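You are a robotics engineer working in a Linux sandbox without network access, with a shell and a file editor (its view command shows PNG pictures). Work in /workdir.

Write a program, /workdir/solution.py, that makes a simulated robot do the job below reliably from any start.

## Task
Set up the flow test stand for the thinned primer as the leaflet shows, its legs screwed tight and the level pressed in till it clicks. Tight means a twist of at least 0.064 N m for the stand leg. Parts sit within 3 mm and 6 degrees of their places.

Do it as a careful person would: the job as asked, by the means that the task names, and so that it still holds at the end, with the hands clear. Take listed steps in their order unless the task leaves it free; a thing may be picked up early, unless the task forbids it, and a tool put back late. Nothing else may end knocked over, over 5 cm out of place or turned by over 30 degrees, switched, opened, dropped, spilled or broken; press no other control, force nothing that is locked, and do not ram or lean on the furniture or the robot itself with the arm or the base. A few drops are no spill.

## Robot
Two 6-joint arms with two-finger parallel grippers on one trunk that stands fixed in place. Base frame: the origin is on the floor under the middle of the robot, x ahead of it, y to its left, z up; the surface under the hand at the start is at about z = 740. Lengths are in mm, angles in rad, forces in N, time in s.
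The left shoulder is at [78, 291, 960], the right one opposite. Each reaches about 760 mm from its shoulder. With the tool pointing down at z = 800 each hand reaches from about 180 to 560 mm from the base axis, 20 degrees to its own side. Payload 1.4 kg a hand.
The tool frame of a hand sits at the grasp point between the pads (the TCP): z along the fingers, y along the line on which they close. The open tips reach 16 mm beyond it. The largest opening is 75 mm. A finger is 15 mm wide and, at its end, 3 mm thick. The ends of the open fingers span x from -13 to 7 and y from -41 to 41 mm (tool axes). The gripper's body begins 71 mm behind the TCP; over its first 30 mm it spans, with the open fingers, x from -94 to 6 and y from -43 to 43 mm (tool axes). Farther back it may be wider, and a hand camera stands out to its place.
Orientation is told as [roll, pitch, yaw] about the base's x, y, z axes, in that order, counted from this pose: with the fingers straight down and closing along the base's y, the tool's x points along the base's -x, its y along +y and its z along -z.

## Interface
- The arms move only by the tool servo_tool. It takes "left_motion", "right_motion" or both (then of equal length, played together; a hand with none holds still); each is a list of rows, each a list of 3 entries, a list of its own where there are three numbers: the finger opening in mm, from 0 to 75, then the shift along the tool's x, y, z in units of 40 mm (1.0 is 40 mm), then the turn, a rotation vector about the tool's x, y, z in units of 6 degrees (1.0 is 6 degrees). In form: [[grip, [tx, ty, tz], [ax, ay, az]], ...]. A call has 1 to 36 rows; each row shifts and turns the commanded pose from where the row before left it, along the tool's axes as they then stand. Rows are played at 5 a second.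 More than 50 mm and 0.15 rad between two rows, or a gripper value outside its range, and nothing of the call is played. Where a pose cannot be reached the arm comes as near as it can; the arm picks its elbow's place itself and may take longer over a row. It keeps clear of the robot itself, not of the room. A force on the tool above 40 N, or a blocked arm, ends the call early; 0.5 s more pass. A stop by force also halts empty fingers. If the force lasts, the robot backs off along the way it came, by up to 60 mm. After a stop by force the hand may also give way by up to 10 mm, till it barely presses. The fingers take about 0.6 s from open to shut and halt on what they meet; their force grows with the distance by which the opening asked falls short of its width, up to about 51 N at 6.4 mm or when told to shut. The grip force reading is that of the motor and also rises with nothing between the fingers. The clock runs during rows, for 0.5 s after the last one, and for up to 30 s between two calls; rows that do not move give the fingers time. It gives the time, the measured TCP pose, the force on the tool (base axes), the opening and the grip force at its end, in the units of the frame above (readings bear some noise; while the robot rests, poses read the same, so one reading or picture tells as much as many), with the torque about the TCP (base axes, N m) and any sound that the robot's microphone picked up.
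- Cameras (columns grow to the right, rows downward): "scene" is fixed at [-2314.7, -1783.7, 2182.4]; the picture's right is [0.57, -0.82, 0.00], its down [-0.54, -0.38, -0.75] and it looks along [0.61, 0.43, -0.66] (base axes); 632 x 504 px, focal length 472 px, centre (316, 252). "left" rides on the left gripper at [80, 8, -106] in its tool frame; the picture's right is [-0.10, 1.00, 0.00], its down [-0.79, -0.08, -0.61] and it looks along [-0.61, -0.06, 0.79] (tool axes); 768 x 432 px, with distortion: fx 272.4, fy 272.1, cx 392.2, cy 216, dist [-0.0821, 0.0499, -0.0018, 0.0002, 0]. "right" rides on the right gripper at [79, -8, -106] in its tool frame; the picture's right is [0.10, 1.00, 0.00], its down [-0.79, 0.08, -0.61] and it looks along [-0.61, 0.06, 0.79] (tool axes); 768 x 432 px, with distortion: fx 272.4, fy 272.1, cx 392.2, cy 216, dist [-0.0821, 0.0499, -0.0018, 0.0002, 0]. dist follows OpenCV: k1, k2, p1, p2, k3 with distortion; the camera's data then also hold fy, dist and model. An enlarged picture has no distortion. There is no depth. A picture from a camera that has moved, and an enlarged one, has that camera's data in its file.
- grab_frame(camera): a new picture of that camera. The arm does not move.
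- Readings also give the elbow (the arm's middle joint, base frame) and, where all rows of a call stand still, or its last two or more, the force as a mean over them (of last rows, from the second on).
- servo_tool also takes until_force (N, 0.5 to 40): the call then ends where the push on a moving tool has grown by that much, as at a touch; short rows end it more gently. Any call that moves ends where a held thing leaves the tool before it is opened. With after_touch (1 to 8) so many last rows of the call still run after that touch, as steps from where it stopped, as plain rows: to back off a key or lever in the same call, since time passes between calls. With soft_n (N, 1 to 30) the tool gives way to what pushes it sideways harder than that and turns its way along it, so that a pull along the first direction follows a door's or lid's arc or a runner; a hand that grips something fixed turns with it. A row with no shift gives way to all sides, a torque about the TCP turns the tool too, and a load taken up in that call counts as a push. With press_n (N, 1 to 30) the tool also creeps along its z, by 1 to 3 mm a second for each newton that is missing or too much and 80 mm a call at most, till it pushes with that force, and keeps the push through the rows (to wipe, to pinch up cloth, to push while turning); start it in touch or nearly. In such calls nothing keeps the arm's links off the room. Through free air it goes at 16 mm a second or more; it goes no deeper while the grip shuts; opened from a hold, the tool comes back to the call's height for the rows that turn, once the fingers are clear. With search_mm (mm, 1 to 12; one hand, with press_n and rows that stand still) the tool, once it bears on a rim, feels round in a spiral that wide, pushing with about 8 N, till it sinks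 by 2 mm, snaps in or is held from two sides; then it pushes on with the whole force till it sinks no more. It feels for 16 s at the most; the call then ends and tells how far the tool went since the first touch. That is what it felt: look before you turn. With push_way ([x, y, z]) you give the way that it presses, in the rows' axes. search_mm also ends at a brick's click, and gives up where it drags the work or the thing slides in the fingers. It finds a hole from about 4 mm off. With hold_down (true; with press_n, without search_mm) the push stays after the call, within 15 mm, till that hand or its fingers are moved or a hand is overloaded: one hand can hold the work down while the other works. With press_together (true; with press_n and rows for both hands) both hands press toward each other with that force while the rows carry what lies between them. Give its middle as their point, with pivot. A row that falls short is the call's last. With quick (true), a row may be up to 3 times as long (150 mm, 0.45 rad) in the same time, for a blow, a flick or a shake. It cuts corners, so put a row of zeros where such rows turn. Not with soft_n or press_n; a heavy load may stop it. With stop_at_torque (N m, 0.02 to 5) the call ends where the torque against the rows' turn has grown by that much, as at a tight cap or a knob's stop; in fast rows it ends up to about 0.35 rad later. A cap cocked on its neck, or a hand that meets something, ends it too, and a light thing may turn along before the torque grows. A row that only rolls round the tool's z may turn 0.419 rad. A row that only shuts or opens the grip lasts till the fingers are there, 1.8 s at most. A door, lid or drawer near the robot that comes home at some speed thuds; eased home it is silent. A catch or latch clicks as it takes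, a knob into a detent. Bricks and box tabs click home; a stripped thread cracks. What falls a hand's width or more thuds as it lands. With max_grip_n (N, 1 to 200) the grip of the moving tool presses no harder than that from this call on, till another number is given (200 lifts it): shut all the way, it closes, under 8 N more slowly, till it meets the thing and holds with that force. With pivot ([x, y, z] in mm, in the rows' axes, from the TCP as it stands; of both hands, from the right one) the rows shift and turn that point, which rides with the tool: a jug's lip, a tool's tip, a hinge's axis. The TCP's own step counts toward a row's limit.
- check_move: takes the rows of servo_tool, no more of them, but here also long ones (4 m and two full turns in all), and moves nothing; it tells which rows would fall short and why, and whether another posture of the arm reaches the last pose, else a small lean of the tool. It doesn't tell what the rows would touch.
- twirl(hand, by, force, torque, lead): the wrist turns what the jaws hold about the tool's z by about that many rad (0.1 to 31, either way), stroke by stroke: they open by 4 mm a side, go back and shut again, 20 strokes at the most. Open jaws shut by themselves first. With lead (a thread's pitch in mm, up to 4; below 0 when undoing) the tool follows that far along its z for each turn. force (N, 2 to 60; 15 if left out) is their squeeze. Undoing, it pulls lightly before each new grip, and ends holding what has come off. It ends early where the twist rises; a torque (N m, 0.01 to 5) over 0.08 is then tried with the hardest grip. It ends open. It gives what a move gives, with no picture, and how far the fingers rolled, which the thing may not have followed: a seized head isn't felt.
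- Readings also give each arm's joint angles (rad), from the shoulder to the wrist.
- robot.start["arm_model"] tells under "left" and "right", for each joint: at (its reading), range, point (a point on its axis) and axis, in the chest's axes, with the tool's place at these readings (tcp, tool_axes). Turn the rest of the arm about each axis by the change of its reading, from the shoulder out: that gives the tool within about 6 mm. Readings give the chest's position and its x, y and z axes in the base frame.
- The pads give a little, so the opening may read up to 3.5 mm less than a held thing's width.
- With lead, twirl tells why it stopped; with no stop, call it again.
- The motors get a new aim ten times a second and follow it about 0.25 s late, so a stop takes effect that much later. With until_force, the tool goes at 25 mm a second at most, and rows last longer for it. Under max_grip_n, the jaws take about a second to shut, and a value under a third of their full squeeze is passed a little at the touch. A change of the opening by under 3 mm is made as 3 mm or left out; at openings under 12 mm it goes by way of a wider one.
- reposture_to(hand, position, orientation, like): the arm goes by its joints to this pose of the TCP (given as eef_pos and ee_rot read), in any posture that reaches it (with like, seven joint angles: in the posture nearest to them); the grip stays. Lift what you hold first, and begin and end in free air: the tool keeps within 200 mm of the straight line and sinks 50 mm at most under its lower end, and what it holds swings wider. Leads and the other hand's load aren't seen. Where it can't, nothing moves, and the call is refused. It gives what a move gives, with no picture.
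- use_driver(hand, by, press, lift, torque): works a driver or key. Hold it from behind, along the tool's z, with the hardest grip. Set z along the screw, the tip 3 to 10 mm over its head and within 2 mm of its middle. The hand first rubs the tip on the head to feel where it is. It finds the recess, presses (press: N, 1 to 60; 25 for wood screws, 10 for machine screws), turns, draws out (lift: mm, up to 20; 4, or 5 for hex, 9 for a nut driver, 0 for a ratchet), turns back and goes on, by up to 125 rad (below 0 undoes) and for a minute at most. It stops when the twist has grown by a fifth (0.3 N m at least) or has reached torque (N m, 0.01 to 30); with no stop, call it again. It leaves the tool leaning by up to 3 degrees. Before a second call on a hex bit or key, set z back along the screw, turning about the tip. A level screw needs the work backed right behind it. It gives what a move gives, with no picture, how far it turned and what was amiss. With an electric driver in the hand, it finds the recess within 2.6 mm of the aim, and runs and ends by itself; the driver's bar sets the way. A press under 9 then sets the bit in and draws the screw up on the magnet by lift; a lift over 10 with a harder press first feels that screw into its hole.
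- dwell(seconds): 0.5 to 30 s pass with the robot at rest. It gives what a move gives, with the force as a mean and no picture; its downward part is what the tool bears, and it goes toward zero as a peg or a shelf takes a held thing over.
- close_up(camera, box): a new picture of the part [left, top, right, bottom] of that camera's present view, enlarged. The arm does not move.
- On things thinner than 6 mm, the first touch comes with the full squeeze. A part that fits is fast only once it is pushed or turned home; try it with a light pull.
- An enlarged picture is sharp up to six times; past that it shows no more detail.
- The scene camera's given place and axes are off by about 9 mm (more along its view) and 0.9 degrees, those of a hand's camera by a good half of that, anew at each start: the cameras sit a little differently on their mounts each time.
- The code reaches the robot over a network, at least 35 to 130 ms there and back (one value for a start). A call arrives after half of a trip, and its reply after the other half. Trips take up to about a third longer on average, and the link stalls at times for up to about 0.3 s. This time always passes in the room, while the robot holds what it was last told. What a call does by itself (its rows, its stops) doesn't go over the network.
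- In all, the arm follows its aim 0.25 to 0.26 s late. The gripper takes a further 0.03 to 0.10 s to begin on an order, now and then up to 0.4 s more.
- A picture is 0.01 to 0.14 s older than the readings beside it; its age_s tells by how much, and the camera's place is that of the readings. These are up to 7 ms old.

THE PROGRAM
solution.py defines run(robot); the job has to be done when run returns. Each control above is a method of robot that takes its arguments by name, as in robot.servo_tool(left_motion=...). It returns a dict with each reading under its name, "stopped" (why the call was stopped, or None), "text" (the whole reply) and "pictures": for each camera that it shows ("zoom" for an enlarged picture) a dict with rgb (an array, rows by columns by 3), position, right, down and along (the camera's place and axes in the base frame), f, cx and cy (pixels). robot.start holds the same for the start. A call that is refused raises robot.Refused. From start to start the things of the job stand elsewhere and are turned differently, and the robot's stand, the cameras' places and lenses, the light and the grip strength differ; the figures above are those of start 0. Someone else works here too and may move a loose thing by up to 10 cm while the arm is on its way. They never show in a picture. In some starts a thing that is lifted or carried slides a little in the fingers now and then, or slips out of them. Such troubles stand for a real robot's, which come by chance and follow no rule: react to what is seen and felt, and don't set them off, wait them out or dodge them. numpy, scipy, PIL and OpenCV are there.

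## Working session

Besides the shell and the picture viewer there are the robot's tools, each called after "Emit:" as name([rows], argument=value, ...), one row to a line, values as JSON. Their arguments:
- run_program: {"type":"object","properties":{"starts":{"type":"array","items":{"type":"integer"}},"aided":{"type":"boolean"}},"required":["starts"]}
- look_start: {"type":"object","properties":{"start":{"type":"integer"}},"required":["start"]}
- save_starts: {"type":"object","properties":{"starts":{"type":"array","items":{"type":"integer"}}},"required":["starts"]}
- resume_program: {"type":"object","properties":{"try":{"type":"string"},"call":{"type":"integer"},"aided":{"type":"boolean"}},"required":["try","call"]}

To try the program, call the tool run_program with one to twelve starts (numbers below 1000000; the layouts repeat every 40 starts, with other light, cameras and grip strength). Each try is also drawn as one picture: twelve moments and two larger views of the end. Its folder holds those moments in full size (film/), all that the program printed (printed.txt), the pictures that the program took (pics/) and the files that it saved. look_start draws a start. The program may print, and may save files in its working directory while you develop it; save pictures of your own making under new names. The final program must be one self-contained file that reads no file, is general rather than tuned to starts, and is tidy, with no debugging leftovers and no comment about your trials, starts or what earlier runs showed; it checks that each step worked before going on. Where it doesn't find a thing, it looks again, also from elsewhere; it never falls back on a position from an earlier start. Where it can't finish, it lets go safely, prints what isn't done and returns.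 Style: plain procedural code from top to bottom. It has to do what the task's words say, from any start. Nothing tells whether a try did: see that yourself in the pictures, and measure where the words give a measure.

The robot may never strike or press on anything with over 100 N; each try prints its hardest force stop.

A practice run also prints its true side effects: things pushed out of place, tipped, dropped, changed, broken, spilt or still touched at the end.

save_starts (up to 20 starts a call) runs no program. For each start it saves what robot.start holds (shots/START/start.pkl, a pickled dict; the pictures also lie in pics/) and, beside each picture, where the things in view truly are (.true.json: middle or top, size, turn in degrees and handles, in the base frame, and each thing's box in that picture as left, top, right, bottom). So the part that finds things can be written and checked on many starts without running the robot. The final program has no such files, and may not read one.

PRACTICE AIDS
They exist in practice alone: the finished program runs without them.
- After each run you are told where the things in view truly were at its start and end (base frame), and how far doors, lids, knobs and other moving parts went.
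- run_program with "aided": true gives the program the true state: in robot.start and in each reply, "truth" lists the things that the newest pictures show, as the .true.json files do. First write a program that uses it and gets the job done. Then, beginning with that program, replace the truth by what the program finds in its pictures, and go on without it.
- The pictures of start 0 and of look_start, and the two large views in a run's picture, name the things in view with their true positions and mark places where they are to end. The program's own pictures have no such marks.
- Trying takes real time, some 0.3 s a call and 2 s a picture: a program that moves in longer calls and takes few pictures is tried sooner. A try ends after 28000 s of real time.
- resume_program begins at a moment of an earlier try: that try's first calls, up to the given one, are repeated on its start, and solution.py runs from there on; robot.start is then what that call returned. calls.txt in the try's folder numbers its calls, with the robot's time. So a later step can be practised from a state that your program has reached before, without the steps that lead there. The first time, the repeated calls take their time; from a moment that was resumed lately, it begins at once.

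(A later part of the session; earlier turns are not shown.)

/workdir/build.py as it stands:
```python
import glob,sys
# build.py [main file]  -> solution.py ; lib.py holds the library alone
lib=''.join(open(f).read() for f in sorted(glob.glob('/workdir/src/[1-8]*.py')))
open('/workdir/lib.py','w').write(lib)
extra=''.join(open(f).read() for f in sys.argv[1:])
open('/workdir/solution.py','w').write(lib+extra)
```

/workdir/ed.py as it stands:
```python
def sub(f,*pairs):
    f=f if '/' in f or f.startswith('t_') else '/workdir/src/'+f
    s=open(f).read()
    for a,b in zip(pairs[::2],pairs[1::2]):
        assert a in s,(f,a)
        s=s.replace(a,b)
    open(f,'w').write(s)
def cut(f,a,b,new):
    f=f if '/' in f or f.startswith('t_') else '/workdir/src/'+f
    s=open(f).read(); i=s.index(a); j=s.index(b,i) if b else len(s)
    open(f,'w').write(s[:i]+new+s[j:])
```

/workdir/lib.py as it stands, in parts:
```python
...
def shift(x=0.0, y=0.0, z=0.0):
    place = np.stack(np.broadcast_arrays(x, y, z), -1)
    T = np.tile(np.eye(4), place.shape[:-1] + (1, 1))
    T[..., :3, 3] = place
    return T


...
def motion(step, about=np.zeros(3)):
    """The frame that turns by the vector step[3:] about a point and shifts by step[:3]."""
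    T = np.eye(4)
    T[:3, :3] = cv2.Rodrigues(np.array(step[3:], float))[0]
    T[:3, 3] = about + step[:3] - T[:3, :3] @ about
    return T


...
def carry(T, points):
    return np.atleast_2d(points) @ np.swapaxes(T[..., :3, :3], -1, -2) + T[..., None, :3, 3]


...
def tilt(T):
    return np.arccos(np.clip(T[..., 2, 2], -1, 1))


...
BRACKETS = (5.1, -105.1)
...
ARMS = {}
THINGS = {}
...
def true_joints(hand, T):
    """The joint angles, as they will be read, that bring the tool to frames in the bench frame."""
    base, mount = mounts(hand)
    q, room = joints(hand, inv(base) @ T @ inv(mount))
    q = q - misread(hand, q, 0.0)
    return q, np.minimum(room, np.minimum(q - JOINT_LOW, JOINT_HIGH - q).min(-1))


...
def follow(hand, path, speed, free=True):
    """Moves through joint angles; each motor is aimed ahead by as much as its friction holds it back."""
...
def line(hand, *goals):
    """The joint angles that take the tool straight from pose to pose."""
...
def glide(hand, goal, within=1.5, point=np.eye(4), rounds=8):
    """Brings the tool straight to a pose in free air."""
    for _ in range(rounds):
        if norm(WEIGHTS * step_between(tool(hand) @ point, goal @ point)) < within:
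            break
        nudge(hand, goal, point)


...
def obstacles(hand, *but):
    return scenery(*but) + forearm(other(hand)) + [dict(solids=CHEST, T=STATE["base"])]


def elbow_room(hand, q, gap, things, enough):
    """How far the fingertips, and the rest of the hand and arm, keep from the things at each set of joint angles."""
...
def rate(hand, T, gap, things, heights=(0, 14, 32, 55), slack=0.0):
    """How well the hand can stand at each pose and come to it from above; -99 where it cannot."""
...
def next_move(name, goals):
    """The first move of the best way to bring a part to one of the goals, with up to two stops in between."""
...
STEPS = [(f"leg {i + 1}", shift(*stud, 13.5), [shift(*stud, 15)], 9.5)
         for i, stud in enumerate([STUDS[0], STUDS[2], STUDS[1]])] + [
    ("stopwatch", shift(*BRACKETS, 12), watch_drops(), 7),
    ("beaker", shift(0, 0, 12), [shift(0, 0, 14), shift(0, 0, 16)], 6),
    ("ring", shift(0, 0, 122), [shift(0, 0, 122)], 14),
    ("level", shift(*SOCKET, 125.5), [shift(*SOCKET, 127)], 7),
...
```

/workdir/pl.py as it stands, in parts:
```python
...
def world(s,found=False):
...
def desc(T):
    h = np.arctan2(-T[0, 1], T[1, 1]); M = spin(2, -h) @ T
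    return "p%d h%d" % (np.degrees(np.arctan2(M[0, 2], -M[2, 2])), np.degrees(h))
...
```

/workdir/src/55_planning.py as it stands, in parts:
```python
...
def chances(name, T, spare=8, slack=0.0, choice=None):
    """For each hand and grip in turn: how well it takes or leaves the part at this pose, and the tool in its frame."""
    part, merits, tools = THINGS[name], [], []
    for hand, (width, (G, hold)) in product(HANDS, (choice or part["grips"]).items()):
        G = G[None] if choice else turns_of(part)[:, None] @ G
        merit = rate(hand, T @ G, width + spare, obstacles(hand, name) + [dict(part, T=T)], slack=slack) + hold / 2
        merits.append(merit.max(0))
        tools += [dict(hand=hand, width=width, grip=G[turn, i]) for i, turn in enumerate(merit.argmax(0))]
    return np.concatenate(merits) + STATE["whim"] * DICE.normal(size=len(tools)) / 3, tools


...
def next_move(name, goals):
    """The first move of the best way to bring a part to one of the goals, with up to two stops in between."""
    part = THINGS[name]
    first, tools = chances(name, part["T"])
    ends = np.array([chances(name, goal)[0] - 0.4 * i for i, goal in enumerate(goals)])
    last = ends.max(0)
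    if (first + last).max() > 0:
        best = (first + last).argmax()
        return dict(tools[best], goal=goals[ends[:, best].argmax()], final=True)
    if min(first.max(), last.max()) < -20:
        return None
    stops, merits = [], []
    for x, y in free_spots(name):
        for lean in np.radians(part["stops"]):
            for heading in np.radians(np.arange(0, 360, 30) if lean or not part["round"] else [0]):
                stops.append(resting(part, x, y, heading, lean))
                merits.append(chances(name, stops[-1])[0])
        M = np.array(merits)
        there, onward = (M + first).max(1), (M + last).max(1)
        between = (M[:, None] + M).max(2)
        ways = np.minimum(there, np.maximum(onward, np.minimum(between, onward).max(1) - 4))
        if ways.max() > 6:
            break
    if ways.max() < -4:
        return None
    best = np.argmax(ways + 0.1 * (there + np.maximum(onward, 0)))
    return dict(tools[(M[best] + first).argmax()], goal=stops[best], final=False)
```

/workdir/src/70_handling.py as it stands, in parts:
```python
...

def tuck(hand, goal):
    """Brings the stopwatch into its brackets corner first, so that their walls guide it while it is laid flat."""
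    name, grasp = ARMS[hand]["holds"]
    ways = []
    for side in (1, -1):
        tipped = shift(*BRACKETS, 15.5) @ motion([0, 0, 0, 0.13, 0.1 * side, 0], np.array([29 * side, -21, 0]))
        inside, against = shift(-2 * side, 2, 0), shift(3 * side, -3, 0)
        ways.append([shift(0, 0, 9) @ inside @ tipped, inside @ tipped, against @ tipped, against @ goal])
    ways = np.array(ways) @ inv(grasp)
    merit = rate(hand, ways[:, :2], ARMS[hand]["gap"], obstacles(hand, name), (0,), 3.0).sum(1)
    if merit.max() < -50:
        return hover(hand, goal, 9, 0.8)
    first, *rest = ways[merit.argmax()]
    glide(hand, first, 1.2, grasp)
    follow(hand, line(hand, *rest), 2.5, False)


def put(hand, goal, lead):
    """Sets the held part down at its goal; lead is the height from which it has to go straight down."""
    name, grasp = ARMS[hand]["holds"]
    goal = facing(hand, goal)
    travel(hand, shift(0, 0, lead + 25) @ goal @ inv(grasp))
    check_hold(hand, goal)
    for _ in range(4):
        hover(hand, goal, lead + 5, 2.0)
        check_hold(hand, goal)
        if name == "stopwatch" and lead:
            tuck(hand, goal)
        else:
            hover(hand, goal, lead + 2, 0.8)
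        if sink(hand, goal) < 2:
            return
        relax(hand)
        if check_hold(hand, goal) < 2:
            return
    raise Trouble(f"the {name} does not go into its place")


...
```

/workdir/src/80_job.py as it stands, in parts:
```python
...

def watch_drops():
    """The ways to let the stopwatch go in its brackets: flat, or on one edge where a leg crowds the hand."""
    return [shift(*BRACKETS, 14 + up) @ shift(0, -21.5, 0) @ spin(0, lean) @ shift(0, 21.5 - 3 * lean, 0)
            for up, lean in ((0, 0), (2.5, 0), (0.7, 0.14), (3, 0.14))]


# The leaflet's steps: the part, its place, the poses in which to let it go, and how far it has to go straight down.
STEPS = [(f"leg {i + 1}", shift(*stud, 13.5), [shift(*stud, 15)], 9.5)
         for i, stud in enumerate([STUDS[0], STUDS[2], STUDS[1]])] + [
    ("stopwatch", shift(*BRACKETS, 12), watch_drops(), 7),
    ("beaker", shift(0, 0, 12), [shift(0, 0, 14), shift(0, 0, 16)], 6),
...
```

Emit:
run_program(starts=[0,2,6,7])

```text
start 0: the program crashed; ended at 71 s after 45 calls; force stops 0; side effects: none; picture: runs/040_start0/film.png
truly, at the start (base frame, mm): catch beaker middle [367.0, 371.0, 770.0], turned -125.0 degrees; cup ring middle [490.0, 190.0, 763.0], turned -90.0 degrees; flow cup middle [520.0, -171.0, 773.0], turned 72.0 degrees; paint sieve middle [406.0, -295.0, 758.0], turned 61.0 degrees; stopwatch middle [369.0, -47.0, 749.0], turned 68.0 degrees; stand leg middle [330.0, 240.0, 808.0], turned -90.0 degrees; stand leg middle [330.0, 190.0, 808.0], turned -90.0 degrees; stand leg middle [330.0, 140.0, 808.0], turned -90.0 degrees; bubble level middle [270.0, -86.0, 750.0], turned 101.0 degrees; air cap middle [400.0, -455.0, 767.0], turned -90.0 degrees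; nozzle seal middle [325.0, -460.0, 757.0], turned -90.0 degrees
truly, at the end (base frame, mm): catch beaker middle [367.0, 371.0, 770.0], turned -125.0 degrees; cup ring middle [490.0, 190.0, 763.0], turned -90.0 degrees; flow cup middle [520.0, -171.0, 773.0], turned 72.0 degrees; paint sieve middle [406.0, -295.0, 758.0], turned 61.0 degrees; stopwatch middle [375.0, -48.0, 749.0], turned 76.0 degrees; stand leg middle [330.0, 240.0, 808.0], turned -90.0 degrees; stand leg middle [330.0, 190.0, 808.0], turned -90.0 degrees; stand leg middle [330.0, 140.0, 808.0], turned -90.0 degrees; bubble level middle [270.0, -86.0, 750.0], turned 101.0 degrees; leaflet middle [715.0, 95.0, 873.0], turned -98.0 degrees; air cap middle [400.0, -455.0, 767.0], turned -90.0 degrees; nozzle seal middle [325.0, -460.0, 757.0], turned -90.0 degrees; air filter middle [485.0, -475.0, 767.0], turned -90.0 degrees
Traceback (most recent call last):
  File "solution.py", line 2009, in run
    take(name, move)
    ~~~~^^^^^^^^^^^^
  File "solution.py", line 1948, in outer
    r = inner(*a, **k)
  File "solution.py", line 1400, in take
    rise(hand, 55)
    ~~~~^^^^^^^^^^
  File "solution.py", line 1370, in rise
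    follow(hand, line(hand, part[-1]), speed)
    ~~~~~~^^^^^^^^^^^^^^^^^^^^^^^^^^^^^^^^^^^
  File "solution.py", line 564, in follow
    play(hand, aims + aims[-1:])
    ~~~~^^^^^^^^^^^^^^^^^^^^^^^^
  File "solution.py", line 545, in play
    raise Trouble(f"the {hand} arm was stopped: {reply['stopped']}")
<run_path>.Trouble: the right arm was stopped: stopped in row 6 (right hand): the held thing left the tool; the commanded pose is now the measured one

start 2: the program crashed; ended at 65 s after 36 calls; force stops 0; side effects: none; picture: runs/040_start2/film.png
truly, at the start (base frame, mm): catch beaker middle [458.0, 52.0, 770.0], turned 4.0 degrees; cup ring middle [590.0, 190.0, 763.0], turned -90.0 degrees; flow cup middle [419.0, -327.0, 773.0], turned 55.0 degrees; paint sieve middle [658.0, -314.0, 754.0], turned -165.0 degrees; stopwatch middle [415.0, -101.0, 749.0], turned 35.0 degrees; stand leg middle [430.0, 240.0, 808.0], turned -90.0 degrees; stand leg middle [430.0, 190.0, 808.0], turned -90.0 degrees; stand leg middle [430.0, 140.0, 808.0], turned -90.0 degrees; bubble level middle [501.0, -235.0, 756.0], turned 82.0 degrees; nozzle seal middle [425.0, -460.0, 757.0], turned -90.0 degrees; air cap middle [500.0, -455.0, 767.0], turned -90.0 degrees; valve stem middle [425.0, -530.0, 773.0], turned -90.0 degrees; air filter middle [585.0, -475.0, 767.0], turned -90.0 degrees; air baffle middle [500.0, -525.0, 752.0], turned -90.0 degrees; valve spring middle [425.0, -595.0, 764.0], turned -90.0 degrees; paint nozzle middle [500.0, -595.0, 767.0], turned -90.0 degrees
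truly, at the end (base frame, mm): catch beaker middle [458.0, 52.0, 770.0], turned 4.0 degrees; cup ring middle [590.0, 190.0, 763.0], turned -90.0 degrees; flow cup middle [419.0, -327.0, 773.0], turned 55.0 degrees; paint sieve middle [658.0, -314.0, 754.0], turned -165.0 degrees; stopwatch middle [451.0, -33.0, 749.0], turned 32.0 degrees; stand leg middle [430.0, 240.0, 808.0], turned -90.0 degrees; stand leg middle [430.0, 190.0, 808.0], turned -90.0 degrees; stand leg middle [430.0, 140.0, 808.0], turned -90.0 degrees; bubble level middle [501.0, -235.0, 756.0], turned 82.0 degrees; nozzle seal middle [425.0, -460.0, 757.0], turned -90.0 degrees; air cap middle [500.0, -455.0, 767.0], turned -90.0 degrees; air filter middle [585.0, -475.0, 767.0], turned -90.0 degrees; valve stem middle [425.0, -530.0, 773.0], turned -90.0 degrees; leaflet middle [835.0, -3.0, 873.0], turned -89.0 degrees; air baffle middle [500.0, -525.0, 752.0], turned -90.0 degrees; filter cover middle [660.0, -500.0, 756.0], turned -90.0 degrees
Traceback (most recent call last):
  File "solution.py", line 2009, in run
    take(name, move)
    ~~~~^^^^^^^^^^^^
  File "solution.py", line 1948, in outer
    r = inner(*a, **k)
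  File "solution.py", line 1385, in take
    inspect(name, hand, spread([4, 4, 1], [0.02, 0.02, 0.1]))
    ~~~~~~~^^^^^^^^^^^^^^^^^^^^^^^^^^^^^^^^^^^^^^^^^^^^^^^^^^
  File "solution.py", line 1948, in outer
    r = inner(*a, **k)
  File "solution.py", line 1337, in inspect
    raise Trouble(f"the {name} is not where it should be")
<run_path>.Trouble: the stopwatch is not where it should be

start 6: the program ran to its end; ended at 295 s after 217 calls; force stops 0; side effects: none; picture: runs/040_start6/film.png
truly, at the start (base frame, mm): catch beaker middle [372.0, 80.0, 770.0], turned -56.0 degrees; cup ring middle [490.0, 290.0, 763.0], turned -90.0 degrees; flow cup middle [287.0, -194.0, 773.0], turned 108.0 degrees; paint sieve middle [447.0, -246.0, 754.0], turned 63.0 degrees; stopwatch middle [283.0, 13.0, 749.0], turned -6.0 degrees; stand leg middle [330.0, 340.0, 808.0], turned -90.0 degrees; stand leg middle [330.0, 290.0, 808.0], turned -90.0 degrees; stand leg middle [330.0, 240.0, 808.0], turned -90.0 degrees; bubble level middle [346.0, 201.0, 750.0], turned 73.0 degrees; nozzle seal middle [325.0, -360.0, 757.0], turned -90.0 degrees; air cap middle [400.0, -355.0, 767.0], turned -90.0 degrees; valve stem middle [325.0, -430.0, 773.0], turned -90.0 degrees; air filter middle [485.0, -375.0, 767.0], turned -90.0 degrees; air baffle middle [400.0, -425.0, 752.0], turned -90.0 degrees
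truly, at the end (base frame, mm): catch beaker middle [372.0, 80.0, 770.0], turned -56.0 degrees; cup ring middle [490.0, 290.0, 763.0], turned -90.0 degrees; flow cup middle [287.0, -194.0, 773.0], turned 108.0 degrees; paint sieve middle [447.0, -246.0, 754.0], turned 63.0 degrees; stopwatch middle [484.0, -5.0, 761.0], turned -89.0 degrees; stand leg middle [330.0, 340.0, 808.0], turned -90.0 degrees; stand leg middle [330.0, 290.0, 808.0], turned -90.0 degrees; stand leg middle [330.0, 240.0, 808.0], turned -90.0 degrees; bubble level middle [346.0, 201.0, 750.0], turned 73.0 degrees; leaflet middle [765.0, 111.0, 873.0], turned -74.0 degrees; air cap middle [400.0, -355.0, 767.0], turned -90.0 degrees; air filter middle [485.0, -375.0, 767.0], turned -90.0 degrees; nozzle seal middle [325.0, -360.0, 757.0], turned -90.0 degrees; filter cover middle [560.0, -400.0, 756.0], turned -90.0 degrees; air baffle middle [400.0, -425.0, 752.0], turned -90.0 degrees

start 7: the program ran to its end; ended at 246 s after 186 calls; force stops 0; side effects: none; picture: runs/040_start7/film.png
truly, at the start (base frame, mm): catch beaker middle [402.0, -8.0, 770.0], turned 85.0 degrees; cup ring middle [540.0, 190.0, 763.0], turned -90.0 degrees; flow cup middle [550.0, -349.0, 773.0], turned 52.0 degrees; paint sieve middle [414.0, -304.0, 757.0], turned 140.0 degrees; stopwatch middle [402.0, -97.0, 749.0], turned -95.0 degrees; stand leg middle [380.0, 240.0, 808.0], turned -90.0 degrees; stand leg middle [380.0, 190.0, 808.0], turned -90.0 degrees; stand leg middle [380.0, 140.0, 808.0], turned -90.0 degrees; bubble level middle [321.0, -109.0, 750.0], turned 41.0 degrees; nozzle seal middle [375.0, -460.0, 757.0], turned -90.0 degrees; air cap middle [450.0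, -455.0, 767.0], turned -90.0 degrees; valve stem middle [375.0, -530.0, 773.0], turned -90.0 degrees; air filter middle [535.0, -475.0, 767.0], turned -90.0 degrees; air baffle middle [450.0, -525.0, 752.0], turned -90.0 degrees; valve spring middle [375.0, -595.0, 764.0], turned -90.0 degrees; paint nozzle middle [450.0, -595.0, 767.0], turned -90.0 degrees
truly, at the end (base frame, mm): catch beaker middle [402.0, -8.0, 770.0], turned 85.0 degrees; cup ring middle [540.0, 190.0, 763.0], turned -90.0 degrees; flow cup middle [550.0, -349.0, 773.0], turned 52.0 degrees; paint sieve middle [414.0, -304.0, 757.0], turned 140.0 degrees; stopwatch middle [536.0, -106.0, 761.0], turned -90.0 degrees; stand leg middle [380.0, 240.0, 808.0], turned -90.0 degrees; stand leg middle [380.0, 190.0, 808.0], turned -90.0 degrees; stand leg middle [380.0, 140.0, 808.0], turned -90.0 degrees; bubble level middle [321.0, -109.0, 750.0], turned 41.0 degrees; leaflet middle [796.0, -92.0, 873.0], turned -85.0 degrees; air cap middle [450.0, -455.0, 767.0], turned -90.0 degrees; air filter middle [535.0, -475.0, 767.0], turned -90.0 degrees; nozzle seal middle [375.0, -460.0, 757.0], turned -90.0 degrees; filter cover middle [610.0, -500.0, 756.0], turned -90.0 degrees; air baffle middle [450.0, -525.0, 752.0], turned -90.0 degrees
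```

```bash
cd /workdir; for s in 6 7; do W=200 ./lg 040_start$s | grep -v -E "search|^ *find|placed" | tail -n +2 | tail -32; echo; done
```

```text
put (5.1 -105.1 14.0 t0 h0) p30 h90 c75 t133
held stopwatch 0.44 moved [-1.1 0.1 0.9 0.4 -0.9 -0.1] (7.7 -106.7 47.0 t0 h-0) pic 6
== checkpoint hover c78 t137
held stopwatch 0.45 moved [-0.1 -0.1 0.1 0.1 -0.2 0. ] (3.5 -104.7 24.6 t0 h-0) pic 7
TUCK (5.9 -106.9 20.0 t1 h0) F [-1.5 -1.9 2.5] M [-0.02 0.04 0.01] lean [ 5. 22. -8. 12. -17. 7.] gap 59.4 21N c91 t159
sink 5.21 in 5 [ 0.9 0.4 5.2 0.1 -0.6 -0.1] F [-0.5 -1.7 7. ] M [-0.09 -0.15 -0.03] lean [ 10. 43. 6. -27. -7. 2.] gap 59.4 22N
held stopwatch 0.46 moved [-0.3 0.2 0.3 -0.4 0. -0.1] (5.9 -104.7 19.8 t0 h0) pic 8
held stopwatch 0.47 moved [ 0.5 0. 0.1 -0.2 1.1 -0.1] (4.1 -105.7 23.9 t1 h0) pic 9
TUCK (4.7 -104.2 23.3 t0 h0) F [ 2.2 1. -0.6] M [0.01 0.02 0.02] lean [ -1. -17. 3. 10. 5. -3.] gap 59.4 22N c112 t180
sink 4.89 in 9 [ 1.3 1.2 4.9 0.1 -0.1 0.2] F [-0.1 -0.1 6.8] M [-0.18 0.09 0.01] lean [ 2. 39. 23. -5. -4. -0.] gap 59.4 21N
held stopwatch 0.48 moved [-0.2 0. 0.2 -0.1 0. 0. ] (6.8 -104.4 19.8 t0 h0) pic 10
held stopwatch 0.47 moved [ 0.2 0. -0.3 0. 0.1 0. ] (4.9 -105.7 23.2 t0 h0) pic 11
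TUCK (4.9 -105.7 23.2 t0 h0) F [-0.2 0.4 -0.4] M [-0.03 0.01 0.01] lean [ 2. -11. -8. 1. -1. -1.] gap 59.4 22N c130 t197
sink 4.80 in 9 [ 1.6 1.2 4.8 0. -0.1 0.2] F [-0.6 -1. 6. ] M [-0.13 -0.16 -0.02] lean [-3. 37. 21. -3. -3. 1.] gap 59.4 22N
held stopwatch 0.49 moved [-0.1 -0. 0.1 -0. 0. -0. ] (7.2 -104.1 19.8 t0 h0) pic 12
held stopwatch 0.45 moved [-0.1 -0.2 -0.5 0.6 -0.9 0.1] (5.7 -105.4 26.7 t1 h-0) pic 13
TUCK (4.9 -105.0 23.8 t0 h-0) F [-0.3 -1.3 -1.2] M [-0.01 0.01 0.02] lean [ 1. 16. 7. -7. -3. -3.] gap 59.4 22N c148 t216
sink 5.50 in 7 [0.3 0.7 5.5 0.1 0.2 0. ] F [-1.8 0.4 6.9] M [-0.17 -0.19 -0.06] lean [ -1. 38. 14. -30. -14. -9.] gap 59.4 22N
held stopwatch 0.47 moved [-0.2 -0. 0.1 0.1 0. 0.1] (5.8 -105.4 20.2 t0 h-0) pic 14
held stopwatch 0.44 moved [ 0.2 -0. -0.1 0.1 0.1 -0. ] (5.5 -106.6 24.8 t1 h0) pic 15
TUCK (3.6 -104.8 22.2 t1 h0) F [-0.5 1. -0.7] M [-0.02 -0.02 0.05] lean [ -6. -16. 10. 4. 7. -2.] gap 59.4 22N c171 t240
sink 5.98 in 8 [ 2.2 1.4 6. 0.3 -0.2 0.1] F [-0.2 -0.8 4.2] M [ 0.12 -0.13 0. ] lean [ 2. 34. 26. 24. -6. 3.] gap 59.4 22N
held stopwatch 0.45 moved [-0.2 0. 0.2 -0.1 -0.1 -0.1] (8.9 -102.3 20.3 t1 h0) pic 16
held stopwatch 0.47 moved [ 0.4 0.2 0.1 -0.4 1. -0.1] (5.9 -105.1 26.7 t1 h0) pic 17
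TUCK (5.5 -104.2 18.0 t2 h0) F [-1.4 -1.4 -0.5] M [ 0.02 -0.03 0. ] lean [ 1. 20. -17. 30. -20. -2.] gap 59.4 22N c189 t266
sink -0.22 in 2 [ 0.1 -0. -0.2 0.6 -0.4 -0.2] F [-1.6 -0.1 -0.9] M [ 0. 0.01 -0.01] lean [ 1. 18. -7. 22. -20. 0.] gap 59.4 22N
held stopwatch 0.48 moved [-0.9 0.1 0.5 -0.2 -1. -0. ] (5.6 -103.4 14.3 t2 h-0) pic 18
 put (5.1 -105.1 14.0 t0 h0) p29 h89 c195 t272
 held stopwatch 0.46 moved [ 0.6 -0.1 -0.6 0.4 0.1 0.1] (6.6 -107.7 47.7 t0 h-0) pic 19
 held stopwatch 0.46 moved [ 0.2 -0.2 -0.2 0.3 0. 0.1] (4.3 -105.4 29.5 t1 h-0) pic 20
 sink -1.02 in 4 [-0.8 0.1 -1. -0.1 0.1 0.1] F [-2.3 -2.2 -0.5] M [ 0. -0.01 -0.01] lean [ 1. 9. -2. -8. -3. 1.] gap 59.4 22N
inspect stopwatch [0.52 0.58] (4.1 -104.4 11.9 t1 h1) moved [-1. 0.7 -0.1 0.7 0. 0.6] pic 21

held stopwatch 0.51 moved [ 0.4 0. 0. -0.1 1. 0. ] (3.8 -105.2 24.8 t1 h-0) pic 4
TUCK (5.0 -104.9 22.7 t0 h-0) F [ 1.1 -0.7 0.4] M [ 0.03 -0.01 -0.01] lean [-3. -8. 7. 3. 5. -5.] gap 59.4 27N c52 t84
sink -0.56 in 4 [ 0.4 0.3 -0.6 -0.4 0.4 0.1] F [-0.4 -0.6 -0.3] M [ 0.01 -0.01 -0.02] lean [ -6. 9. 4. -16. 9. -6.] gap 59.4 25N
held stopwatch 0.52 moved [-1. 0.1 0.6 -0.2 -1. -0. ] (4.8 -103.7 13.3 t1 h0) pic 5
held stopwatch 0.51 moved [ 1. -0.1 -0.6 0.2 1.1 -0. ] (5.0 -104.7 24.9 t1 h-0) pic 6
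TUCK (5.0 -104.7 23.2 t1 h0) F [-0.2 0.1 -0.3] M [-0.04 0.03 -0.04] lean [-2. 8. 9. -8. 1. -6.] gap 59.4 26N c65 t95
sink -1.67 in 5 [ 0.6 1. -1.7 -0. 0.6 0.4] F [0.8 0.5 0.3] M [-0.03 0. 0. ] lean [-7. 10. 7. -6. -8. -6.] gap 59.4 26N
held stopwatch 0.53 moved [-0.9 0.1 0.6 -0.1 -1. 0. ] (5.0 -103.5 12.6 t1 h0) pic 7
held stopwatch 0.52 moved [ 1. -0. -0.6 0.1 1. -0. ] (3.4 -105.8 25.4 t1 h0) pic 8
TUCK (3.4 -104.8 22.0 t1 h0) F [ 0.5 0.1 -1. ] M [ 0. -0.01 0.04] lean [ -3. -21. 7. -7. 6. 2.] gap 59.4 26N c85 t113
sink 4.98 in 9 [ 0.5 0.7 5. -0. 0.7 0.3] F [-1.7 -0.7 6.7] M [-0.17 -0.11 -0.06] lean [ -8. 42. 23. -29. -10. -7.] gap 59.4 26N
held stopwatch 0.51 moved [-0. -0. 0. 0.1 0.2 -0. ] (6.3 -105.2 20.8 t1 h0) pic 9
held stopwatch 0.50 moved [ 0.1 0. -0.1 0. 0.1 0. ] (4.8 -106.5 24.3 t1 h0) pic 10
TUCK (4.8 -105.8 20.9 t1 h0) F [ 0.1 0.3 -1.2] M [ 0.01 0. -0.02] lean [ -3. -12. 9. -2. 7. 6.] gap 59.4 26N c110 t139
sink 5.51 in 5 [ 1.8 0.3 5.5 -0.1 0.4 0.3] F [ 1.4 -1.2 6.3] M [-0.15 -0.1 -0.04] lean [ 5. 26. 20. -10. -2. 4.] gap 59.4 26N
held stopwatch 0.51 moved [-0.9 0. 0.4 -0.1 -0.9 -0. ] (6.3 -102.9 20.3 t1 h0) pic 11
held stopwatch 0.51 moved [ 0.9 -0.1 -0.4 0.1 1. 0. ] (5.1 -106.9 24.3 t1 h0) pic 12
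TUCK (5.1 -104.4 19.2 t1 h0) F [-1.1 0. -1.2] M [ 0.01 -0.02 -0.01] lean [ 0. 18. -8. 16. -21. 3.] gap 59.4 26N c126 t162
sink -2.08 in 4 [ 0.3 0.5 -2.1 0. -0.4 0.1] F [-1.4 -0.4 1. ] M [-0.01 0.02 0. ] lean [ 2. 16. 4. -7. -16. 3.] gap 59.4 26N
held stopwatch 0.54 moved [-1. 0. 0.7 -0.1 -1. 0.1] (5.0 -103.5 11.8 t1 h0) pic 13
held stopwatch 0.49 moved [ 1. -0.1 -0.6 0.2 0.9 -0.1] (6.4 -104.4 25.2 t0 h-0) pic 14
TUCK (5.1 -104.2 18.6 t1 h0) F [-1.8 -0.2 -0.4] M [ 0.06 -0.04 0. ] lean [ 0. 16. -4. 12. -20. 2.] gap 59.4 25N c139 t182
sink -2.51 in 4 [ 0.5 0.2 -2.5 0.3 -0.2 0. ] F [-1.2 0.2 0.1] M [ 0.01 0.01 -0.02] lean [ 2. 18. 10. -5. -24. 3.] gap 59.4 26N
held stopwatch 0.53 moved [-0.9 0.1 0.5 -0.2 -0.9 0. ] (5.2 -103.5 11.9 t1 h0) pic 15
 put (5.1 -105.1 14.0 t0 h0) p29 h89 c147 t190
 held stopwatch 0.49 moved [ 0.7 -0. -0.7 0.1 0.1 -0.1] (8.6 -107.8 49.7 t0 h-0) pic 16
 held stopwatch 0.50 moved [ 0.3 -0. 0. 0. 1. 0.1] (4.8 -103.9 25.5 t1 h-0) pic 17
 sink 4.20 in 7 [ 3. 0.3 4.2 0.2 -1. -0.1] F [ 0. -0.7 6.4] M [-0.12 -0.15 -0.03] lean [ 4. 38. 28. 31. -12. 4.] gap 59.4 26N
 held stopwatch 0.50 moved [-1. 0.1 0.5 -0.2 -1. 0. ] (8.5 -103.9 19.6 t1 h0) pic 18
 held stopwatch 0.50 moved [ 1. -0.1 -0.5 0.3 1.1 -0. ] (8.0 -107.2 27.8 t1 h-1) pic 19
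 sink -0.18 in 4 [ 1. 0.7 -0.2 0.4 -0.5 -0.1] F [ 0.2 0.2 -0.3] M [ 0.02 0.05 -0.03] lean [ 1. 20. 7. 9. -24. -0.] gap 59.4 26N
inspect stopwatch [0.56 0.64] (5.7 -105.0 12.0 t1 h-0) moved [ 0.6 0.1 0. 0.7 -0.1 -0.1] pic 20
```

```bash
cd /workdir; python3 - <<'E'
from ed import *
cut('src/70_handling.py','    ways = []\n    for side in (1, -1):','    ways = np.array(ways)','''    ways = []
    for x, y in product((1, -1), (-1,) if tilt(goal) > 0.05 else (1, -1)):
        tipped = shift(*BRACKETS, 15.5) @ motion([0, 0, 0, -0.12 * y, 0.09 * x, 0], np.array([29 * x, 21 * y, 0]))
        inside, against = shift(-2 * x, -2 * y, 0), shift(3 * x, 3 * y, 0)
        ways.append([shift(0, 0, 9) @ inside @ tipped, inside @ tipped, against @ tipped, against @ goal])
''')
E
python3 build.py; cat > tk.py <<'E'
from pl import *
for s in map(int,sys.argv[1:]):
    world(s,True)
    for n,place,*_ in STEPS[:3]: THINGS[n].update(T=shift(*place[:2,3],12),placed=True)
    n,place,goals,lead=STEPS[3]
    for k in range(3):
        p=next_move(n,goals)
        if p is None or p['final']: break
        THINGS[n]['T']=p['goal']
    if p is None: print(s,None); continue
    goal=p['goal']; hand=p['hand']; ways=[]
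    for x, y in product((1, -1), (-1,) if tilt(goal) > 0.05 else (1, -1)):
        tipped = shift(*BRACKETS, 15.5) @ motion([0, 0, 0, -0.12 * y, 0.09 * x, 0], np.array([29 * x, 21 * y, 0]))
        inside, against = shift(-2 * x, -2 * y, 0), shift(3 * x, 3 * y, 0)
        ways.append([shift(0, 0, 9) @ inside @ tipped, inside @ tipped, against @ tipped, against @ goal])
    ways=np.array(ways)@p['grip']
    m=rate(hand, ways[:, :2], p['width'], obstacles(hand, n), (0,), 3.0).min(1)
    tb=[np.round(np.array(elbow_room(hand,true_joints(hand,w[:2])[0],p['width'],obstacles(hand,n),(5,15))).min(1)) for w in ways]
    print(s,k,hand,p['width'],desc(goal@p['grip']),'z%.0f t%.0f'%(goal[2,3],np.degrees(tilt(goal))),m.round(1),*tb,flush=True)
E
python3 tk.py 0 1 2 3 4 5 6 7 8 9 > /tmp/a.txt & python3 tk.py 10 11 12 13 14 15 16 17 18 19 > /tmp/b.txt; wait; cat /tmp/a.txt /tmp/b.txt
```

```text
0 0 right 60 p10 h-90 z14 t0 [3.  3.  2.7 3.5] [5. 9.] [-1. 12.] [5. 7.] [ 2. 15.]
1 0 left 44 p50 h0 z18 t8 [3.8 3.1] [2. 9.] [-0.  4.]
2 0 right 44 p20 h0 z18 t8 [3.6 3.6] [2. 8.] [-0.  7.]
3 1 left 44 p40 h0 z18 t8 [3.9 3.5] [2. 8.] [-0.  9.]
4 0 right 44 p20 h0 z18 t8 [3.1 3.6] [2. 8.] [-0.  7.]
5 0 right 60 p-10 h-90 z14 t0 [3.4 3.  3.1 3.3] [ 5. 15.] [3. 1.] [5. 9.] [3. 7.]
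6 1 right 60 p29 h90 z14 t0 [-99.  -99.  -99.    3.5] [ 5. -2.] [ 5. -0.] [ 5. -1.] [5. 0.]
7 0 right 60 p29 h90 z14 t0 [-99.  -99.  -99.    3.4] [ 5. -2.] [ 5. -0.] [ 5. -1.] [5. 0.]
8 0 right 60 p28 h90 z18 t8 [-99.    3.6] [5. 3.] [5. 1.]
9 0 right 60 p29 h90 z14 t0 [-99.  -99.  -99.    3.5] [ 5. -2.] [ 5. -0.] [ 5. -1.] [5. 0.]
10 0 left 60 p20 h-90 z14 t0 [  3.7 -99.  -99.    4.3] [5. 2.] [ 5. 11.] [ 5. -5.] [ 5. 12.]
11 1 left 60 p10 h-90 z14 t0 [4.1 3.4 4.1 4.4] [4. 8.] [ 5. 12.] [4. 7.] [ 5. 15.]
12 0 right 60 p29 h90 z14 t0 [-99.  -99.  -99.    3.4] [ 5. -2.] [ 5. -0.] [ 5. -1.] [5. 0.]
13 0 right 44 p20 h0 z18 t8 [4.  3.6] [2. 8.] [-0.  7.]
14 0 right 60 p-10 h-90 z14 t0 [3.4 3.  3.  3.3] [ 5. 15.] [3. 1.] [5. 9.] [3. 7.]
15 0 right 60 p10 h-90 z14 t0 [-99.    3.8   3.    3.8] [ 4. 10.] [ 5. 12.] [4. 7.] [ 5. 15.]
16 0 right 44 p40 h0 z18 t8 [3.8 3.5] [2. 8.] [-0.  9.]
17 1 right 44 p20 h0 z18 t8 [3.7 3.6] [2. 8.] [-0.  7.]
18 0 left 44 p10 h0 z16 t0 [  4.  -99.    3.9   4.4] [ 3. 15.] [ 5. 13.] [5. 4.] [ 5. 15.]
19 0 right 44 p30 h0 z18 t8 [3.4 3.8] [-0.  9.] [2. 6.]
```

```bash
cd /workdir; python3 - <<'E'
from ed import *
cut('src/70_handling.py','def tuck(hand, goal):','def put(hand, goal, lead):','''def tuck(hand, goal):
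    """Dips the tipped stopwatch into its brackets well clear of their walls, and slides it into their corner."""
    grasp, corner = ARMS[hand]["holds"][1], np.sign(goal[:2, 2])
    depth = 15.5 - carry(goal, (*corner * (29, 21), 0))[0, 2]
    above, *way = [shift(*out * corner, up) @ goal @ inv(grasp)
                   for out, up in ((-3, depth + 8), (-3, depth), (2, depth), (2, -0.5))]
    glide(hand, above, 1.2, grasp)
    follow(hand, line(hand, *way), 1.5, False)


''')
cut('src/80_job.py','def watch_drops():',"# The leaflet's steps",'''# The stopwatch is let go tipped into a corner of its brackets, from where it falls flat.
WATCH_DROPS = [shift(*BRACKETS, z) @ motion([x, y, 0, -0.12 * y, 0.09 * x, 0], np.array([29 * x, 21 * y, 0]))
               for z in (13.5, 15.5) for x, y in product((1, -1), repeat=2)]

''')
sub('src/80_job.py','watch_drops(), 7','WATCH_DROPS, 7')
sub('src/55_planning.py','chances(name, goal)[0] - 0.4 * i for i, goal in enumerate(goals)','chances(name, goal)[0] - 0.2 * (goal - goals[0])[2, 3] for goal in goals')
E
python3 build.py; cat > tk.py <<'E'
from pl import *
for s in map(int,sys.argv[1:]):
    world(s,True)
    for n,place,*_ in STEPS[:3]: THINGS[n].update(T=shift(*place[:2,3],12),placed=True)
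    n,place,goals,lead=STEPS[3]
    for k in range(3):
        p=next_move(n,goals)
        if p is None or p['final']: break
        THINGS[n]['T']=p['goal']
    if p is None: print(s,None); continue
    goal=p['goal']; hand=p['hand']; corner=np.sign(goal[:2,2]); depth = 15.5 - carry(goal, (*corner * (29, 21), 0))[0, 2]
    w=np.array([shift(*out * corner, up) @ goal @ p['grip'] for out, up in ((-3, depth + 8), (-3, depth), (1, depth), (1, -0.5))])
    tb=np.round(np.array(elbow_room(hand,true_joints(hand,w)[0],p['width'],obstacles(hand,n),(5,15))))
    print(s,k,hand,p['width'],desc(goal@p['grip']),corner,'d%.0f'%depth,*tb,'room %.2f'%true_joints(hand,w)[1].min(),flush=True)
E
python3 tk.py 0 1 2 3 4 5 6 7 8 9 > /tmp/a.txt & python3 tk.py 10 11 12 13 14 15 16 17 18 19 > /tmp/b.txt; wait; cat /tmp/a.txt /tmp/b.txt
```

```text
0 0 right 60 p6 h-89 [-1.  1.] d2 [5. 2. 4. 3.] [15. 14. 13. 11.] room 0.08
1 0 left 44 p45 h0 [ 1. -1.] d2 [5. 5. 5. 3.] [11. 10. 14. 14.] room 0.50
2 0 right 60 p-6 h-90 [-1. -1.] d2 [5. 5. 3. 3.] [15. 14. 15. 13.] room 0.11
3 1 left 44 p35 h0 [ 1. -1.] d2 [5. 5. 5. 3.] [ 9.  9. 12. 12.] room 0.71
4 0 right 44 p25 h0 [-1. -1.] d2 [ 5. -0. -1. -1.] [7. 7. 9. 9.] room 0.65
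5 0 right 44 p14 h0 [ 1. -1.] d2 [5. 5. 5. 3.] [ 8.  8. 12. 12.] room 0.93
6 1 left 60 p6 h-89 [-1.  1.] d2 [5. 5. 4. 3.] [15. 14. 13. 11.] room 0.38
7 0 right 44 p14 h0 [ 1. -1.] d2 [ 5.  1.  1. -1.] [ 8.  8. 13. 13.] room 0.76
8 0 left 44 p35 h0 [-1. -1.] d2 [ 5.  0.  1. -1.] [ 7.  7. 11. 11.] room 0.58
9 0 right 60 p26 h89 [-1. -1.] d2 [ 5.  2. -1. -1.] [ 9.  6. 10. 10.] room 0.71
10 0 left 60 p6 h-89 [-1.  1.] d2 [5. 5. 4. 3.] [15. 14. 13. 11.] room 0.25
11 1 left 60 p6 h-89 [-1.  1.] d2 [5. 5. 4. 3.] [15. 14. 13. 11.] room 0.63
12 0 right 60 p33 h90 [-1.  1.] d2 [5. 5. 5. 3.] [15.  8.  8.  7.] room 0.80
13 0 right 44 p14 h0 [ 1. -1.] d2 [5. 5. 5. 3.] [ 8.  8. 12. 12.] room 0.71
14 0 right 60 p-6 h-89 [ 1. -1.] d0 [5. 4. 3. 3.] [15. 15. 14. 14.] room 0.09
15 0 right 44 p15 h0 [-1. -1.] d2 [ 5.  2.  2. -0.] [15. 15. 15. 15.] room 0.56
16 0 right 44 p45 h0 [-1. -1.] d2 [ 5. -0. -0. -1.] [ 9.  9. 14. 14.] room 0.69
17 0 right 60 p-16 h-90 [-1. -1.] d2 [5. 5. 5. 4.] [15. 13. 12. 11.] room 0.25
18 0 left 44 p5 h0 [-1.  1.] d2 [ 5.  2.  2. -0.] [15. 15. 15. 15.] room 0.15
19 0 right 44 p25 h0 [-1. -1.] d2 [ 5.  0.  1. -1.] [ 7.  7. 11. 11.] room 0.41
```

```bash
cd /workdir; python3 - <<'E'
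from ed import *
sub('src/55_planning.py','''        merit = rate(hand, T @ G, width + spare, obstacles(hand, name) + [dict(part, T=T)], slack=slack) + hold / 2
''','''        things = obstacles(hand, name)
        merit = rate(hand, T @ G, width + spare, things + [dict(part, T=T)], slack=slack)
        good = merit > -50
        merit[good] = np.minimum(merit[good], rate(hand, T @ G[good], width, things, (0,), slack))
        merit += hold / 2
''')
E
python3 build.py; python3 tk.py 0 1 2 3 4 5 6 7 8 9 > /tmp/a.txt & python3 tk.py 10 11 12 13 14 15 16 17 18 19 > /tmp/b.txt; wait; cat /tmp/a.txt /tmp/b.txt
```

```text
0 0 right 60 p6 h-89 [-1.  1.] d2 [5. 2. 4. 3.] [15. 14. 13. 11.] room 0.08
1 0 left 44 p45 h0 [ 1. -1.] d2 [5. 5. 5. 3.] [11. 10. 14. 14.] room 0.50
2 0 right 60 p-6 h-90 [-1. -1.] d2 [5. 5. 3. 3.] [15. 14. 15. 13.] room 0.11
3 1 left 44 p35 h0 [ 1. -1.] d2 [5. 5. 5. 3.] [ 9.  9. 12. 12.] room 0.71
4 0 right 44 p24 h0 [ 1. -1.] d2 [5. 5. 5. 3.] [ 8.  8. 12. 12.] room 0.62
5 0 right 44 p14 h0 [ 1. -1.] d2 [5. 5. 5. 3.] [ 8.  8. 12. 12.] room 0.93
6 1 left 60 p6 h-89 [-1.  1.] d2 [5. 5. 4. 3.] [15. 14. 13. 11.] room 0.38
7 0 right 44 p4 h0 [ 1. -1.] d2 [5. 5. 5. 4.] [ 8.  8. 12. 12.] room 0.40
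8 0 left 44 p35 h0 [-1. -1.] d2 [5. 4. 4. 2.] [ 7.  7. 12. 12.] room 0.57
9 0 right 60 p26 h89 [-1. -1.] d0 [5. 3. 3. 2.] [11.  7. 11. 11.] room 0.71
10 0 left 60 p6 h-89 [-1.  1.] d2 [5. 5. 4. 3.] [15. 14. 13. 11.] room 0.25
11 1 left 60 p6 h-89 [-1.  1.] d2 [5. 5. 4. 3.] [15. 14. 13. 11.] room 0.63
12 0 right 60 p33 h90 [-1.  1.] d2 [5. 5. 5. 3.] [15.  8.  8.  7.] room 0.80
13 0 right 44 p14 h0 [ 1. -1.] d2 [5. 5. 5. 3.] [ 8.  8. 12. 12.] room 0.71
14 0 right 60 p-6 h-89 [ 1. -1.] d0 [5. 4. 3. 3.] [15. 15. 14. 14.] room 0.09
15 0 right 44 p15 h0 [-1. -1.] d2 [5. 5. 5. 3.] [15. 15. 15. 15.] room 0.56
16 0 right 44 p45 h0 [-1. -1.] d2 [5. 5. 5. 3.] [ 6.  7. 11. 11.] room 0.31
17 0 right 60 p-16 h-90 [-1. -1.] d2 [5. 5. 5. 4.] [15. 13. 12. 11.] room 0.25
18 0 left 44 p5 h0 [-1.  1.] d2 [5. 5. 5. 3.] [15. 15. 15. 15.] room 0.15
19 0 right 44 p24 h0 [ 1. -1.] d2 [5. 5. 5. 3.] [ 8.  8. 12. 12.] room 0.61
```

```bash
cd /workdir; grep -h -E "twists|get tight" runs/03[5-8]_start*/log.txt | sed 's/^ *//' | cut -c1-200
```

```text
twists [0.04 0.03 0.03 0.05 0.02 0. 0.04 0.04 0.07 0.14 0.18] c146 t287
twists [ 0. 0.05 0.06 -0.04 0.19 0.14] c269 t520
twists [0.04 0.03 0.07 0.01 0.15 0.2 ] c363 t701
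twists [ 0.04 0.06 0.03 0. -0. 0.05 0.04 0.15 0.1 0.15 0.15] c145 t293
twists [0.01 0.06 0.05 0.02 0. 0.14 0.23] c228 t467
twists [0.04 0.06 0.03 0. 0.12 0.12 0.21 0.13] c508 t931
twists [ 0.01 0.01 0.03 -0.02 0.02 0.02 0.01 -0.02 0.2 0.23] c138 t255
twists [0.06 0.03 0.05 0.03 0.2 0.13 0.16 0.19] c234 t454
twists [-0. 0.03 0.01 0.05 0.18 0.16] c314 t615
twists [0.01 0.02 0.07 0.05 0.01 0.01 0.04 0.03 0.07 0.03 0.06 0.01 0.02 0. 0.05 0.02 0.02 0.1 0.26 0.32] c220 t373
twists [0.04 0.03 0.04 0.02 0.03 0.04 0.04 0.09 0.15 0.21] c328 t584
twists [-0.01 0.03 0.01 -0.02 0.03 -0.02 0.01 0.04 0.21 0.15] c447 t817
twists [ 0.03 -0.02 0.03 0.03 0.05 0.05 0.05 0.19 0.15] c172 t312
TROUBLE in screw_tight the leg 2 does not get tight c267 t530
twists [0.01 0.03 0.08 0.02 0.04 0.14 0.28] c135 t255
twists [ 0.01 0.03 -0. 0.02 0.14 0.3 ] c213 t417
twists [0.04 0.03 0.04 0.04 0.22 0.24] c289 t576
twists [0.01 0.01 0.02 0.04 0.03 0.03 0.05 0.02 0.01 0.01 0.18 0.15] c151 t270
TROUBLE in screw_tight the leg 2 does not get tight c260 t498
twists [0.15 0.12 0.21 0.16] c327 t613
twists [0.03 0.04 0.04 0.04 0.02 0.03 0.1 0.08 0.09 0.15 0.22] c438 t844
twists [-0. 0.02 -0. 0.01 0.02 0.29 0.25] c113 t223
twists [ 0.02 -0.02 0.01 -0. 0.18 0.16] c190 t383
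```

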